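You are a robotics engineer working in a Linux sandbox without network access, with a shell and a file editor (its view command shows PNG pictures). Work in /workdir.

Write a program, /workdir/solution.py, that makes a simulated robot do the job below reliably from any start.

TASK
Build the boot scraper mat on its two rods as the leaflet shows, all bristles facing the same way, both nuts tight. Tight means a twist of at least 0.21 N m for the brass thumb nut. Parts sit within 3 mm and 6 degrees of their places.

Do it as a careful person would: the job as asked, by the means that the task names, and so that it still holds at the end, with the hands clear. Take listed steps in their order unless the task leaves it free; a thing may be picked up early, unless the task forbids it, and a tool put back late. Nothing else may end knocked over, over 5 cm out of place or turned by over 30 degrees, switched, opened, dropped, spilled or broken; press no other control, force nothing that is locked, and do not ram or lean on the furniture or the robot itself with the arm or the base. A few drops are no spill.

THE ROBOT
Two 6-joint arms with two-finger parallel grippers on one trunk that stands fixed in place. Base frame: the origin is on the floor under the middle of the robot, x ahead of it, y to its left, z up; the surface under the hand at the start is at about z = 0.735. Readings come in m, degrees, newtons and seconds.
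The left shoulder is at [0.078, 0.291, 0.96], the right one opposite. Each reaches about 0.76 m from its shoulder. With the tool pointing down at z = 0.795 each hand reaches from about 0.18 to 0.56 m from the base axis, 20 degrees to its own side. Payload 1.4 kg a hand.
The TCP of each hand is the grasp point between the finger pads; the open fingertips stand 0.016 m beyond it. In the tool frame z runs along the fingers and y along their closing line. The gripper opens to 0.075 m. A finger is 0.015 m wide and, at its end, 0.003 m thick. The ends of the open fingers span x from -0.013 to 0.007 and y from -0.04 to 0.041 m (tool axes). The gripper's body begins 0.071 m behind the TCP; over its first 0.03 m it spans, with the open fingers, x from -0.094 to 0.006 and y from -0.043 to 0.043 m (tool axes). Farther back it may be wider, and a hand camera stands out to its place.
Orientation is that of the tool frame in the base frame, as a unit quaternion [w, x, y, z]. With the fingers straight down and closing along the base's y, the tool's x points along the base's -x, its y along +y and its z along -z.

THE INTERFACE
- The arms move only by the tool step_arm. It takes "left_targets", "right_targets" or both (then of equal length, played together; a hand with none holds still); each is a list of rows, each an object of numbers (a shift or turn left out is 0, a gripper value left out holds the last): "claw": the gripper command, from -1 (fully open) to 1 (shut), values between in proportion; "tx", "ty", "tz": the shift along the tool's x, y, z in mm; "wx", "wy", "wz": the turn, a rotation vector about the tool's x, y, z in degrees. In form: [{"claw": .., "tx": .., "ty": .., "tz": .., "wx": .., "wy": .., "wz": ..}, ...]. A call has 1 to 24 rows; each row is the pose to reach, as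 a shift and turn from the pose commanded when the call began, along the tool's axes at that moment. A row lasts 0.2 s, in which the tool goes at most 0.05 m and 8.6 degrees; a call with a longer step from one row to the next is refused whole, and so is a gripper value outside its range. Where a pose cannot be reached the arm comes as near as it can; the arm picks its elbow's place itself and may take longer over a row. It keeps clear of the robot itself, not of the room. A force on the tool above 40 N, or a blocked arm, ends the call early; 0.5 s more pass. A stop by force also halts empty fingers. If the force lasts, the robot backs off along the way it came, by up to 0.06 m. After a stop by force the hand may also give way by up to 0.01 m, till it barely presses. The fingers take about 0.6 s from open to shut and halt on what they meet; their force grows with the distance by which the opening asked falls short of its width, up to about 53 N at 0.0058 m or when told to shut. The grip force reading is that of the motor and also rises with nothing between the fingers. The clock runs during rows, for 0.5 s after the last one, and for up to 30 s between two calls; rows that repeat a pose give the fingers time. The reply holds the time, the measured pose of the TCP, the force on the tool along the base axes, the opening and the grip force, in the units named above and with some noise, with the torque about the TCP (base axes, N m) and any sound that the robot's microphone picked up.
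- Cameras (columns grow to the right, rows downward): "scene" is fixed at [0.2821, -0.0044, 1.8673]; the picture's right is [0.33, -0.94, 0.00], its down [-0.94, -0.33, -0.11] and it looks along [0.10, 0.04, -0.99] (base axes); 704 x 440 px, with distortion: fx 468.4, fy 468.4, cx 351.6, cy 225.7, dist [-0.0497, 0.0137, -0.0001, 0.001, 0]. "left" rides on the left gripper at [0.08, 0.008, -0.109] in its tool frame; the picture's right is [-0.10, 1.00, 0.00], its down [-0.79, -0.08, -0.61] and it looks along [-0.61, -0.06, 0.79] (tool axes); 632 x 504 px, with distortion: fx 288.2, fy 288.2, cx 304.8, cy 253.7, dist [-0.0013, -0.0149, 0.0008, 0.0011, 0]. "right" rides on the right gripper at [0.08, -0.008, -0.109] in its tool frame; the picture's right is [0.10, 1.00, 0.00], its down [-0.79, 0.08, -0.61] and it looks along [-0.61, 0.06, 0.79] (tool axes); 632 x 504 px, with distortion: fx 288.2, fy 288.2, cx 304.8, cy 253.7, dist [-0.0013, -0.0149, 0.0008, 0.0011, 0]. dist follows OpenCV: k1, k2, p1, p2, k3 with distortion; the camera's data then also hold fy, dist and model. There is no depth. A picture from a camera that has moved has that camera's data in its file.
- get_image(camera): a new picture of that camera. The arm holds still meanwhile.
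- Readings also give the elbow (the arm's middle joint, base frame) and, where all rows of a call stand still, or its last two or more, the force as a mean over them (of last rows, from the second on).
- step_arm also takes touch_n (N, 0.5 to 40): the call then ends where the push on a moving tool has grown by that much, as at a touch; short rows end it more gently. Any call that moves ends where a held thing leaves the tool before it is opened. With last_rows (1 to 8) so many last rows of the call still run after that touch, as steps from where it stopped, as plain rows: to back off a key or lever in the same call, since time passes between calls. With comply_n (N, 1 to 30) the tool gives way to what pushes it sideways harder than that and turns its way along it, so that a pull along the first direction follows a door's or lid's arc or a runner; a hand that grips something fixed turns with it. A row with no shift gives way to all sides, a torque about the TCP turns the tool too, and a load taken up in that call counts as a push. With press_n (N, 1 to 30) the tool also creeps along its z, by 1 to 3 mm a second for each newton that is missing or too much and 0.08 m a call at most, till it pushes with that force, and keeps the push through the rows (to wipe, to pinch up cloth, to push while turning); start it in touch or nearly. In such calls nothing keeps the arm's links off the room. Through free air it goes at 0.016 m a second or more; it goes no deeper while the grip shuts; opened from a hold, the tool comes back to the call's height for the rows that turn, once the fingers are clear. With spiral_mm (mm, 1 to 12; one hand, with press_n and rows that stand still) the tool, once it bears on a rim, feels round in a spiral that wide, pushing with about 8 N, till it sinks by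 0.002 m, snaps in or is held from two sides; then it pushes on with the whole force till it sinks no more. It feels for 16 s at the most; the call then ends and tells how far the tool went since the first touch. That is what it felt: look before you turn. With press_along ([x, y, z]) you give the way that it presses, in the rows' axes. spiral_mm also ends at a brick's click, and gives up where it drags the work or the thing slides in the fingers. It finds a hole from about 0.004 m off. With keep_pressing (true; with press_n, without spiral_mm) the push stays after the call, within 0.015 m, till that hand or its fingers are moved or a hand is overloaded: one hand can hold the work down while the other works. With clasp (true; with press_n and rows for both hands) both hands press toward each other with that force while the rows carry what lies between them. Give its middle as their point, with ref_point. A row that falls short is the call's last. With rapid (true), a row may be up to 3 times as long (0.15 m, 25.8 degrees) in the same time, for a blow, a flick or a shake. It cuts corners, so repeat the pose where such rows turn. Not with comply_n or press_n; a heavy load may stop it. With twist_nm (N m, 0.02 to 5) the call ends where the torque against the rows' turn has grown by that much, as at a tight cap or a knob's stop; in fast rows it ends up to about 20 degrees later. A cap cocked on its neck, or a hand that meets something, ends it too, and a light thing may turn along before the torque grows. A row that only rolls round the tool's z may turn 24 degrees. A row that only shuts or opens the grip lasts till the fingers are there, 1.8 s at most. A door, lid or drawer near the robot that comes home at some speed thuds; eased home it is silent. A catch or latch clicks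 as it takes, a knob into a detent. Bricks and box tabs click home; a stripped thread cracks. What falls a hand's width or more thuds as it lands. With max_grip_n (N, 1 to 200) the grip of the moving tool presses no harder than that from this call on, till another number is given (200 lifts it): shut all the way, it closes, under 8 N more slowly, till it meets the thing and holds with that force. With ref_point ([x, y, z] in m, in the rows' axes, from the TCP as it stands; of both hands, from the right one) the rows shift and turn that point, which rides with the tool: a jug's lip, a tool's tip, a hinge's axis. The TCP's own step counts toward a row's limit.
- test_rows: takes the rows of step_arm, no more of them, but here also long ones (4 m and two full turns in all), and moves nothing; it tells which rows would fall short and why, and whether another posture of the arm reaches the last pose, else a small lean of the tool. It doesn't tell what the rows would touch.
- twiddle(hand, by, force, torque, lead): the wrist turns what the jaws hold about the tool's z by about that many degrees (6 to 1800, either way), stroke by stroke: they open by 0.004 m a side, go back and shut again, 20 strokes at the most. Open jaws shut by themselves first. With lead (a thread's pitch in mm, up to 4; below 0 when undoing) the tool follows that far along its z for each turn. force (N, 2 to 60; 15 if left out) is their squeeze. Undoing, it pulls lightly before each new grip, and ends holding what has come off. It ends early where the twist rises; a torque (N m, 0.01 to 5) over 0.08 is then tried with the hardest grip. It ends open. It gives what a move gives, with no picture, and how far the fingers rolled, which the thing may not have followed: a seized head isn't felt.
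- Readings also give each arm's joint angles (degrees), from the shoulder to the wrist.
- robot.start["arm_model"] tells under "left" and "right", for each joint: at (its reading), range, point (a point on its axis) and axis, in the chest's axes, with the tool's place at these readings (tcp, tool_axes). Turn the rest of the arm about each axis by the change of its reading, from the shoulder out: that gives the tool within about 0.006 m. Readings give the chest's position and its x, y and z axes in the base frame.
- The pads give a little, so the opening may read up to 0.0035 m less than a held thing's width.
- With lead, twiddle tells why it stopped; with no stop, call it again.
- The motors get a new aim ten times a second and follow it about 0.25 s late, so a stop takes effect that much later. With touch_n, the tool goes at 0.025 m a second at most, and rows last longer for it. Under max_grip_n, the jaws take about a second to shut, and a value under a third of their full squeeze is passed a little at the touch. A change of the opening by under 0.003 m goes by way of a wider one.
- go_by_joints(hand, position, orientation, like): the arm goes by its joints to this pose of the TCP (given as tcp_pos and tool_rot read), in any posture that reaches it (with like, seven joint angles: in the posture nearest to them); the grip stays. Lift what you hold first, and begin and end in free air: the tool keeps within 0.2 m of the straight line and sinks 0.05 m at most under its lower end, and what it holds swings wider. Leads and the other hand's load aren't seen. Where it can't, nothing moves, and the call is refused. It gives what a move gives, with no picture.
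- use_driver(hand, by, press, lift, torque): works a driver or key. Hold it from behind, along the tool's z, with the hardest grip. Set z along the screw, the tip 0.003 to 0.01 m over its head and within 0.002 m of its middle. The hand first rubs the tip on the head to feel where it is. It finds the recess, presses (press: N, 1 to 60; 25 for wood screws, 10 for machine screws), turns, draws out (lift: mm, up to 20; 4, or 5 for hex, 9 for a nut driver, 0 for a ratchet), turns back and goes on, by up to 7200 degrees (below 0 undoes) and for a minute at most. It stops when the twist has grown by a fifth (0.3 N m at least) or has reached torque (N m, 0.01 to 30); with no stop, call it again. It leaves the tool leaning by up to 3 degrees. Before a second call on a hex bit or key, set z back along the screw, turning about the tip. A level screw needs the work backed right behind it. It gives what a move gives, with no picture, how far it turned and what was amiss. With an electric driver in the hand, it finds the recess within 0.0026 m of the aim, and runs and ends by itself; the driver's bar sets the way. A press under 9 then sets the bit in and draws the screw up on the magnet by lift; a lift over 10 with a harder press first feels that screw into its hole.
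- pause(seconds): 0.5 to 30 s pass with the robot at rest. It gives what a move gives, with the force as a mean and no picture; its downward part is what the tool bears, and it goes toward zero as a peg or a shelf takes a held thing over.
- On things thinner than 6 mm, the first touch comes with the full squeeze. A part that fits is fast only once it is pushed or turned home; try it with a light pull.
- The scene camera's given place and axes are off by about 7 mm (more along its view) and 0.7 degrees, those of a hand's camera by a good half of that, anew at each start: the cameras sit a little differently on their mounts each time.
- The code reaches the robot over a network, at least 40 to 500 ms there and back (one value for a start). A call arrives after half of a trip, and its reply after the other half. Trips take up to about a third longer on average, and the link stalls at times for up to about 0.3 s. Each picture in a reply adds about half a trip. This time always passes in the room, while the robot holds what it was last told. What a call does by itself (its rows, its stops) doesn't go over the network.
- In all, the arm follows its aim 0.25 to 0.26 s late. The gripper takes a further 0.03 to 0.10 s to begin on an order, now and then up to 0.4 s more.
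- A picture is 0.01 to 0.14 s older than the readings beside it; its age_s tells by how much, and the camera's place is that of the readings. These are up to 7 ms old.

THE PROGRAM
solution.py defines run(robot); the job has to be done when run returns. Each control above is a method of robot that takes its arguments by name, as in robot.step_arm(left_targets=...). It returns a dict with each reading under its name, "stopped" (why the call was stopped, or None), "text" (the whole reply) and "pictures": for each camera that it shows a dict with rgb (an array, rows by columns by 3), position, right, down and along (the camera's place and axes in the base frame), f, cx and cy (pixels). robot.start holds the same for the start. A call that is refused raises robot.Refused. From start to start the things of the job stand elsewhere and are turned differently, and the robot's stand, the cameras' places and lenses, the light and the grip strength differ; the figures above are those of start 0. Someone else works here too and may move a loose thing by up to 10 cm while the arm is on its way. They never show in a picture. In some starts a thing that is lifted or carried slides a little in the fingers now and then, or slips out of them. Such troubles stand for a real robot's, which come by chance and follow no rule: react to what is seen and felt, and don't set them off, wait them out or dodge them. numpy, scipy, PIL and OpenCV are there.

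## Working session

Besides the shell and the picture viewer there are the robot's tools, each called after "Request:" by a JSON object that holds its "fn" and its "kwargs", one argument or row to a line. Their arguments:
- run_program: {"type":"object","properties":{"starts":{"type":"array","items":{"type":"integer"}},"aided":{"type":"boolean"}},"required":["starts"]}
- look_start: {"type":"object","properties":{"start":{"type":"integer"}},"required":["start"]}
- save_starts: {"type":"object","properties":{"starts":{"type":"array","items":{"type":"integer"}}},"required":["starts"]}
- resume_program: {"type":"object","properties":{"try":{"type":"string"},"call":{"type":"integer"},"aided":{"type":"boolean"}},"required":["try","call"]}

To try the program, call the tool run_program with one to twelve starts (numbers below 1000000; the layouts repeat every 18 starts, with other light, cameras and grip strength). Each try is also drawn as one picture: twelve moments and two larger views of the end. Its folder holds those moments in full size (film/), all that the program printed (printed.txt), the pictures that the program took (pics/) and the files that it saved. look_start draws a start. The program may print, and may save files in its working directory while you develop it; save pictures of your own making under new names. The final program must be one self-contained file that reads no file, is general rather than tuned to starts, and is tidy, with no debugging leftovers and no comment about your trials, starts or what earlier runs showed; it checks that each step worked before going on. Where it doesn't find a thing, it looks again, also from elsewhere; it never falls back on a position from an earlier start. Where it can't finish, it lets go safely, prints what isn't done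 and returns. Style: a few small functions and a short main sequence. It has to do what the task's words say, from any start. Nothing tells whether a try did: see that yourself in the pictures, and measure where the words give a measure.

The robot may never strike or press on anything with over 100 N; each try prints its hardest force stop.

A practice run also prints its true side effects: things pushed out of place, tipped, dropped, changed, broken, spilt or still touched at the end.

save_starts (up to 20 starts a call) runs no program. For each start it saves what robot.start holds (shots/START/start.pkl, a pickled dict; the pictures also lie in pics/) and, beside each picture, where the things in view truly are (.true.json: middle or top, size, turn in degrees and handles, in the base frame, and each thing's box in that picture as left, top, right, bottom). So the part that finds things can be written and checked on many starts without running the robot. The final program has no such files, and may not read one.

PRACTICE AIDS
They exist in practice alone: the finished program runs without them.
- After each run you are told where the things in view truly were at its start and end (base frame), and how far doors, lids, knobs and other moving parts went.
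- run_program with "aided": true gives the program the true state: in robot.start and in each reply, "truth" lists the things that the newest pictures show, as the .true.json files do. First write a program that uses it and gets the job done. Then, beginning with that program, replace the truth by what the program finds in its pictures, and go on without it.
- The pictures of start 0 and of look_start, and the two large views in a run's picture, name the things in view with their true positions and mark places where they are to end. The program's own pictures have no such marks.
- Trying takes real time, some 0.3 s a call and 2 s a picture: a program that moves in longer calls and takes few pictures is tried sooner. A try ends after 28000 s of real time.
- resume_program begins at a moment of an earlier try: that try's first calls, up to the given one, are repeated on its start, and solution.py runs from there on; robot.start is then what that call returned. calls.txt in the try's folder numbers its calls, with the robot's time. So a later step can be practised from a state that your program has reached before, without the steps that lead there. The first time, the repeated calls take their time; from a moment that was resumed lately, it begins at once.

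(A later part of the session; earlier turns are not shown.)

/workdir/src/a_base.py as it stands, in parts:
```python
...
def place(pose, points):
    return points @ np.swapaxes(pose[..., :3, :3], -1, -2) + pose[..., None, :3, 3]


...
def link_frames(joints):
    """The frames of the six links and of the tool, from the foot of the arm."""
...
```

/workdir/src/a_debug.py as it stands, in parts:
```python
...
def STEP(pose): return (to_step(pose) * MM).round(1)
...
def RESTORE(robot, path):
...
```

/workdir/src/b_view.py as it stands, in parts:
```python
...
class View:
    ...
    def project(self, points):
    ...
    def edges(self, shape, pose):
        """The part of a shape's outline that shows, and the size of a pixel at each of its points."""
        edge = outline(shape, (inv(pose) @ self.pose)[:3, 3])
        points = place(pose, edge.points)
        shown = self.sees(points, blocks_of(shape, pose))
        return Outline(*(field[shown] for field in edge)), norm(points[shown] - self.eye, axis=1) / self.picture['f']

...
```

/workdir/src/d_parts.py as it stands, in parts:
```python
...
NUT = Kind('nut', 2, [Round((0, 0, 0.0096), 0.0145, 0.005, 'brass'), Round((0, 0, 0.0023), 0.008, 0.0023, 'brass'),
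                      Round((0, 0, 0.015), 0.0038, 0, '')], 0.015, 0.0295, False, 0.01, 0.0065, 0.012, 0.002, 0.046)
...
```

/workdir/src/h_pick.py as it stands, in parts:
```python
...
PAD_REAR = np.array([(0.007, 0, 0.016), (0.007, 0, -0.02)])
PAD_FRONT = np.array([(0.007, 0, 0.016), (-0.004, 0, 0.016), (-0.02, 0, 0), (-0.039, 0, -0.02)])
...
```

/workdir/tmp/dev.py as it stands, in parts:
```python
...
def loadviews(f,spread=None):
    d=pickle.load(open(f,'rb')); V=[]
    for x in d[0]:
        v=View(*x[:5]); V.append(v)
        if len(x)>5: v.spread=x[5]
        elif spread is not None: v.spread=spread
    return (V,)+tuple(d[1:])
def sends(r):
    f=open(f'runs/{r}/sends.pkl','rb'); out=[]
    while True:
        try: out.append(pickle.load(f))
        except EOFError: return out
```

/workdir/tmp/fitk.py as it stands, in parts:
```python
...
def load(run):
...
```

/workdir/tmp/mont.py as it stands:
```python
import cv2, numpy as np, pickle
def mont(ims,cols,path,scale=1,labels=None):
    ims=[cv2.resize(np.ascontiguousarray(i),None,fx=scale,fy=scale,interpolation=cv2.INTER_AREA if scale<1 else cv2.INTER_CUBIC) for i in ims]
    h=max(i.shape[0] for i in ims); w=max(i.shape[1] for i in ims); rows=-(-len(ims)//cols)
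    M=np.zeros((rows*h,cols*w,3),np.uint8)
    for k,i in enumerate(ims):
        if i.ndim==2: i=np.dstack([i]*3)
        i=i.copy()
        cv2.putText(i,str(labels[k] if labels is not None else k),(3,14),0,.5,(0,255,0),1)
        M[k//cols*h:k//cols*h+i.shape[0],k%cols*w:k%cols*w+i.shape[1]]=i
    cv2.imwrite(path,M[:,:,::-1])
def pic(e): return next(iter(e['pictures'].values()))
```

View /workdir/tmp/a.png

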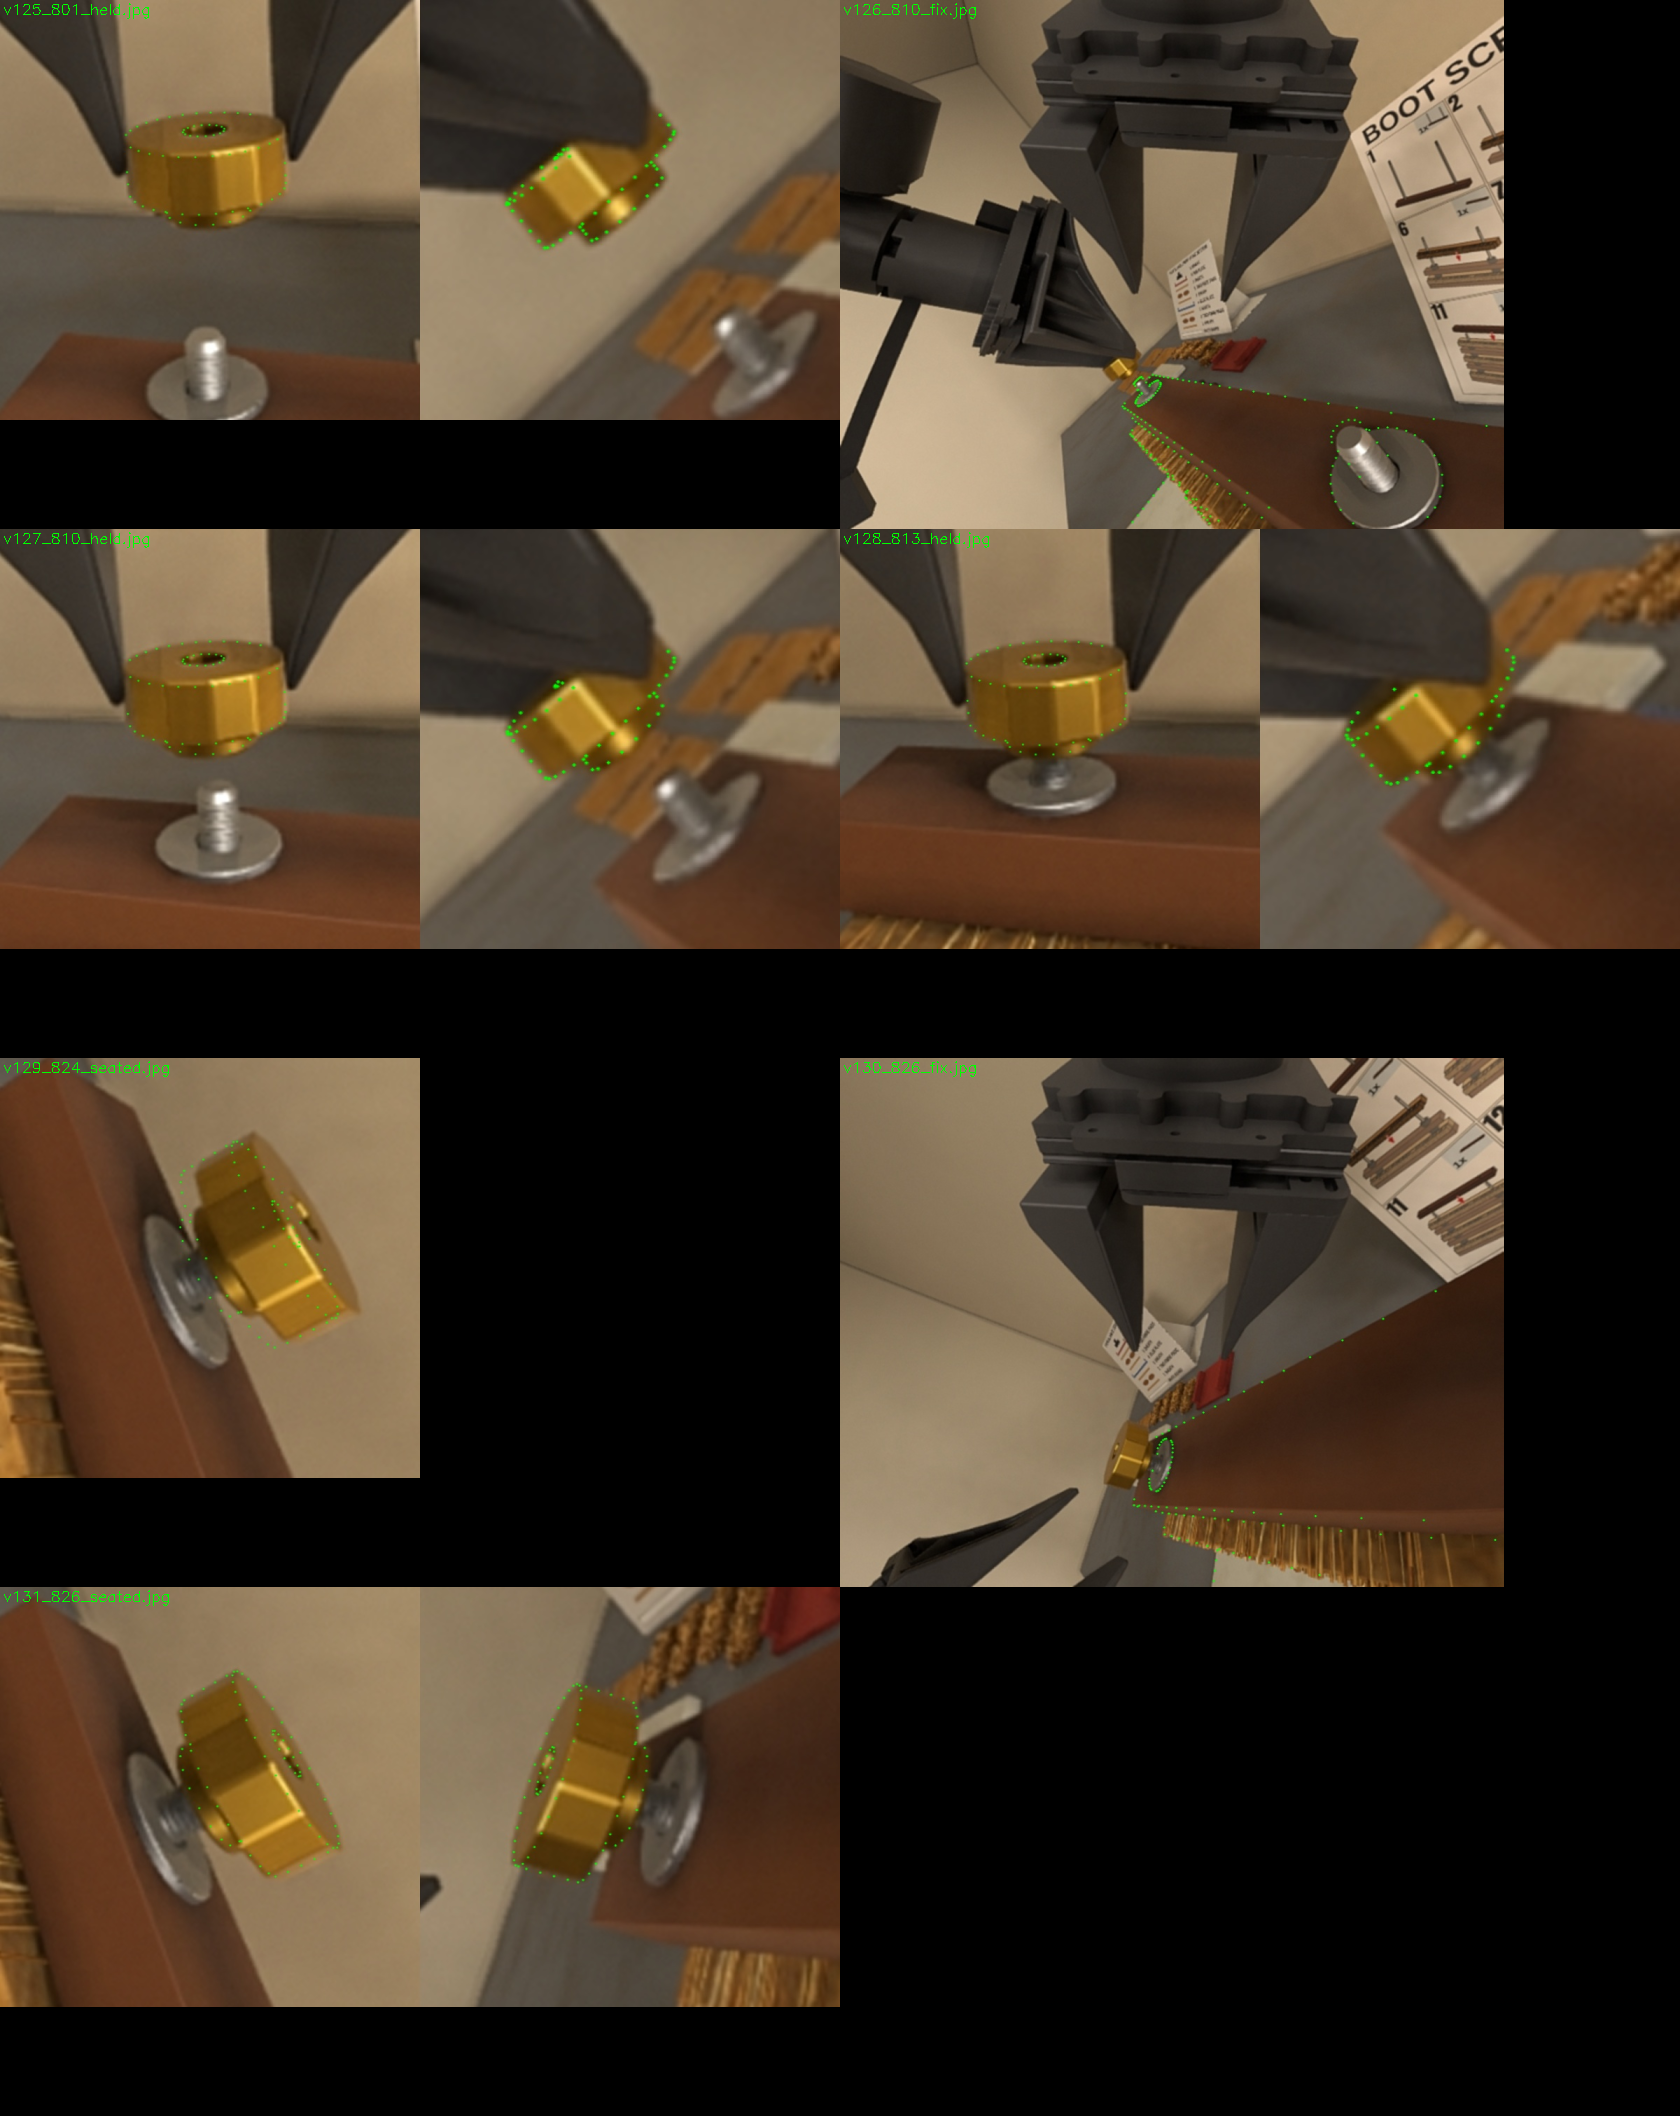

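```bash
cd /workdir; cat > tmp/t18.py <<'E'
from dev import *
S=sends('012_start18')
for c,n,b,read,j,o,r,l in S:
    if c in (1561,1567,1568,1626,1628,1629,1630,1631,1632,1635,1636,1637,1638,1641,1642,1643) or c in (1125,1128,1129,1131,1132,1134,1135):
        print(c,n,'aim',b[-1].round(1),'read-aim',(read-b[-1]).round(1),'true',j.round(0),STEP(inv(link_frames(b[-1])[-1])@link_frames(read)[-1]), r[('right' if n=='right' else 'left')+'_joint angles'])
E
python3 tmp/t18.py; grep -c . runs/012_start18/debug.txt; grep -h "allow\|short\|cannot\|reach" runs/012_*/debug.txt | cut -c1-300 | head
```

```text
1125 left aim [-19.7  36.  -28.4  66.4 -40.8  66. ] read-aim [ 0.   0.7 -1.4  0.5  0.1 -0.5] true [-20.  36. -29.  66. -38.  63.] [-0.9  2.4 -0.2 -0.1  0.1 -0.4] [19.8, 36.8, 0.0, 60.1, 67.0, 49.4, -65.5]
1128 left aim [-38.4  34.8 -26.4  64.3  35.3 -61.1] read-aim [ 0.6 -0.1 -0.6 -0.2 -0.7  1. ] true [-38.  34. -26.  63.  37. -62.] [-4.7 -0.4 -0.5  0.6  0.3  0.1] [37.8, 34.8, 0.0, 63.0, 64.2, 124.6, 60.2]
1129 left aim [-38.4  34.8 -26.4  64.3  35.3 -61.1] read-aim [ 0.5  0.5 -1.2  0.4 -0.4  0.6] true [-38.  35. -26.  64.  37. -63.] [-3.8 -0.4  1.3  0.1  0.3  0. ] [37.8, 35.2, 0.0, 62.6, 64.6, 124.8, 60.5]
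1131 left aim [-19.7  36.  -28.3  66.3 -40.8  66. ] read-aim [ 0.1  0.3 -0.8  0.3  0.9 -1.3] true [-20.  36. -28.  66. -37.  63.] [ 1.4  2.1 -2.4 -0.6  0.7 -1.3] [19.6, 36.3, 0.0, 60.9, 66.6, 50.0, -64.8]
1132 left aim [-19.7  36.  -28.3  66.3 -40.8  66. ] read-aim [ 0.2  0.5 -1.7  1.   0.2 -0.3] true [-20.  36. -29.  66. -38.  64.] [-1.2  2.8 -3.5 -0.3  0.1 -0.3] [19.6, 36.6, 0.0, 60.0, 67.2, 49.5, -65.7]
1134 left aim [-38.4  34.8 -26.4  64.3  35.3 -61.1] read-aim [ 0.7  0.4 -1.6  0.5 -0.8  1. ] true [-38.  35. -27.  64.  37. -62.] [-5.7 -0.7 -0.1  0.4  0.4  0.1] [37.7, 35.3, 0.0, 62.1, 64.9, 124.5, 60.2]
1135 left aim [-38.4  34.8 -26.4  64.3  35.3 -61.1] read-aim [ 0.6  0.5 -1.5  0.6 -0.3  0.6] true [-38.  35. -27.  64.  37. -63.] [-5.4 -0.3  0.7  0.1  0.1 -0.1] [37.7, 35.4, 0.0, 62.2, 64.9, 124.9, 60.5]
1561 right aim [ 13.2  21.5  -6.1  52.1  34.4 -58.3] read-aim [-0.2  1.9 -4.3  4.4  1.   0.4] true [ 13.  23. -11.  58.  37. -61.] [-4.7  0.4 -3.8 -1.8  0.1  1.7] [13.0, 23.3, 0.0, 79.7, 56.3, 54.8, -57.8]
1567 right aim [ 13.2  21.5  -6.1  52.1  34.4 -58.3] read-aim [-0.3  1.6 -3.6  3.3  1.   0.6] true [ 13.  23. -10.  57.  37. -61.] [-4.5 -1.1 -3.2 -1.3 -0.3  1.5] [12.9, 23.1, 0.0, 80.3, 55.4, 54.6, -57.8]
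1568 right aim [24.6  9.5 11.1 27.7 -5.7  5.8] read-aim [-11.6  16.7 -26.   33.4  41.6 -68.4] true [ 13.  26. -15.  63.  37. -66.] [ -2.1 -11.4   4.2 -42.    1.8 -49.1] [13.0, 26.3, 0.0, 74.9, 61.2, 54.2, -62.6]
1626 right aim [ 32.3  22.6 -10.3  54.6 -35.6  57.1] read-aim [-0.1 -0.7  1.7 -1.6  0.8 -0.9] true [ 32.  22.  -9.  55. -33.  53.] [ 3.2 -0.8  1.5 -0.7  0.4 -0.5] [32.2, 22.0, 0.0, 81.4, 53.2, 124.8, 56.2]
1628 right aim [ 13.2  25.  -14.   61.1  34.8 -64.4] read-aim [ 0.1 -1.   1.5 -0.9 -0.2  0.1] true [ 13.  24. -13.  62.  36. -68.] [ 0.4  2.4 -0.4  0.4  0.  -0.3] [13.4, 24.0, 0.0, 77.5, 60.1, 55.4, -64.3]
1629 right aim [ 12.9  27.7 -18.4  66.4  36.3 -70.9] read-aim [ 0.3 -0.7  0.5 -0.2 -0.3 -0.1] true [ 13.  27. -18.  68.  37. -75.] [-1.7  1.9 -1.2  0.2  0.2 -0.5] [13.1, 27.1, 0.0, 72.2, 66.3, 54.0, -71.0]
1630 right aim [ 12.9  27.7 -18.4  66.4  36.3 -70.9] read-aim [ 0.1 -0.5  0.  -0.5 -0.2 -0.6] true [ 13.  27. -19.  68.  37. -75.] [-2.3 -2.4 -2.3  0.8 -0.  -1.2] [13.0, 27.2, 0.0, 71.8, 65.8, 54.0, -71.4]
1631 right aim [ 25.9  10.3  10.2  29.3 -10.7  12.2] read-aim [-0.2 -1.2  0.6 -1.6  0.2 -1.2] true [25.  9. 11. 30. -9.  7.] [-7.7 -1.1 -4.3 -0.5 -2.1 -0.6] [25.7, 9.0, 0.0, 101.0, 27.5, 100.4, 11.1]
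1632 right aim [ 32.4  23.4  -9.8  54.5 -36.2  59.1] read-aim [ 0.  -1.5  1.  -1.5 -0.1 -1. ] true [ 32.  22.  -9.  55. -34.  54.] [-5.3  0.9 -5.3 -1.4 -0.9  0.2] [32.4, 22.0, 0.0, 81.1, 53.1, 126.2, 58.1]
1635 right aim [ 12.9  27.7 -18.3  66.3  36.3 -70.9] read-aim [ 0.1 -1.   1.2 -0.8 -0.3 -0. ] true [ 13.  27. -17.  67.  37. -74.] [-0.7  1.8 -1.2  0.4  0.1 -0.5] [13.0, 26.8, 0.0, 72.9, 65.6, 54.1, -70.9]
1636 right aim [ 12.9  27.7 -18.3  66.3  36.3 -70.9] read-aim [ 0.1 -0.4  0.3 -0.7 -0.1 -0.4] true [ 13.  27. -18.  68.  37. -75.] [-1.7 -1.7 -1.   0.6 -0.1 -0.9] [13.0, 27.4, 0.0, 71.9, 65.7, 53.9, -71.3]
1637 right aim [ 25.9  10.3  10.3  29.2 -10.7  12.2] read-aim [-0.2 -1.2  0.6 -1.5  0.4 -1.2] true [25.  9. 11. 30. -9.  7.] [-7.3 -0.4 -4.4 -0.7 -2.  -0.7] [25.8, 9.1, 0.0, 100.9, 27.6, 100.3, 11.1]
1638 right aim [ 32.4  23.4  -9.7  54.4 -36.2  59.1] read-aim [-0.1 -1.5  1.  -1.6  0.  -1.3] true [ 32.  22.  -9.  55. -34.  54.] [-5.4  0.4 -4.5 -1.4 -0.8 -0.1] [32.3, 22.0, 0.0, 81.2, 52.9, 126.1, 57.8]
1641 right aim [ 12.9  27.7 -18.2  66.2  36.3 -70.9] read-aim [ 0.1 -1.   1.3 -0.7 -0.2  0. ] true [ 13.  27. -17.  67.  37. -74.] [ 0.2  2.2 -1.2  0.3  0.1 -0.3] [12.9, 26.7, 0.0, 73.2, 65.5, 54.0, -70.8]
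1642 right aim [ 12.9  27.7 -18.2  66.2  36.3 -70.9] read-aim [ 0.1 -0.5  0.3 -0.8 -0.3 -0.4] true [ 13.  27. -18.  67.  37. -75.] [-1.8 -2.4 -1.7  0.8 -0.  -1. ] [12.9, 27.2, 0.0, 72.2, 65.4, 54.0, -71.3]
1643 right aim [ 25.9  10.1   9.   30.6 -10.7  12.2] read-aim [-12.4   8.3 -14.1  20.7  41.1 -64.8] true [ 13.  18.  -5.  53.  32. -56.] [ -2.  -19.1  -2.1 -37.5   0.4 -49.6] [13.5, 18.4, 0.0, 84.8, 51.2, 59.5, -52.7]
3300
```

```bash
cd /workdir; ls runs/012_start22/w81* runs/012_start27/w99*; cat > tmp/t19.py <<'E'
from dev import *
import dev
ims=[]
for r,w,st in (('012_start22','w813_held','state814'),('012_start27','w992_held','state993'),('012_start18','w1018_held','state1019')):
    V,kind,pose=loadviews(f'runs/{r}/{w}.pkl')
    class R: start=None
    cell=RESTORE(R,f'runs/{r}/{st}.pkl'); arm=[a for a in cell.arms if a.load][0]
    for v in V:
        k=8; im=cv2.resize(v.picture['rgb'],None,fx=k,fy=k,interpolation=cv2.INTER_CUBIC)
        for s in (1,-1):
            P=np.vstack([PAD_REAR[::-1],PAD_FRONT])+[0,s*arm.opening/2,0]
            px=(v.project(place(arm.tool,P))+.5)*k-.5
            cv2.polylines(im,[px.round().astype(np.int32)],False,(255,0,0) if s>0 else (0,255,255),1)
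        for u,x in (v.project(place(arm.load.pose,v.edges(NUT.shape,arm.load.pose)[0].points))+.5)*k-.5: cv2.circle(im,(int(u),int(x)),2,(0,255,0),-1)
        u,x=(v.project(arm.load.pose[:3,3]+[0,0,.012])*k).astype(int); rr=int(.03*k*288/norm(v.eye-pose[:3,3]))
        ims.append(cv2.resize(cv2.warpAffine(im,np.array([[1.,0,rr-u],[0,1,rr-x]]),(2*rr,2*rr)),(500,500))[::-1,::-1])
mont(ims,2,'tmp/a.png',1.0)
E
python3 tmp/t19.py
```

```text
runs/012_start22/w810_held.pkl
runs/012_start22/w813_held.pkl
runs/012_start27/w992_held.pkl
```

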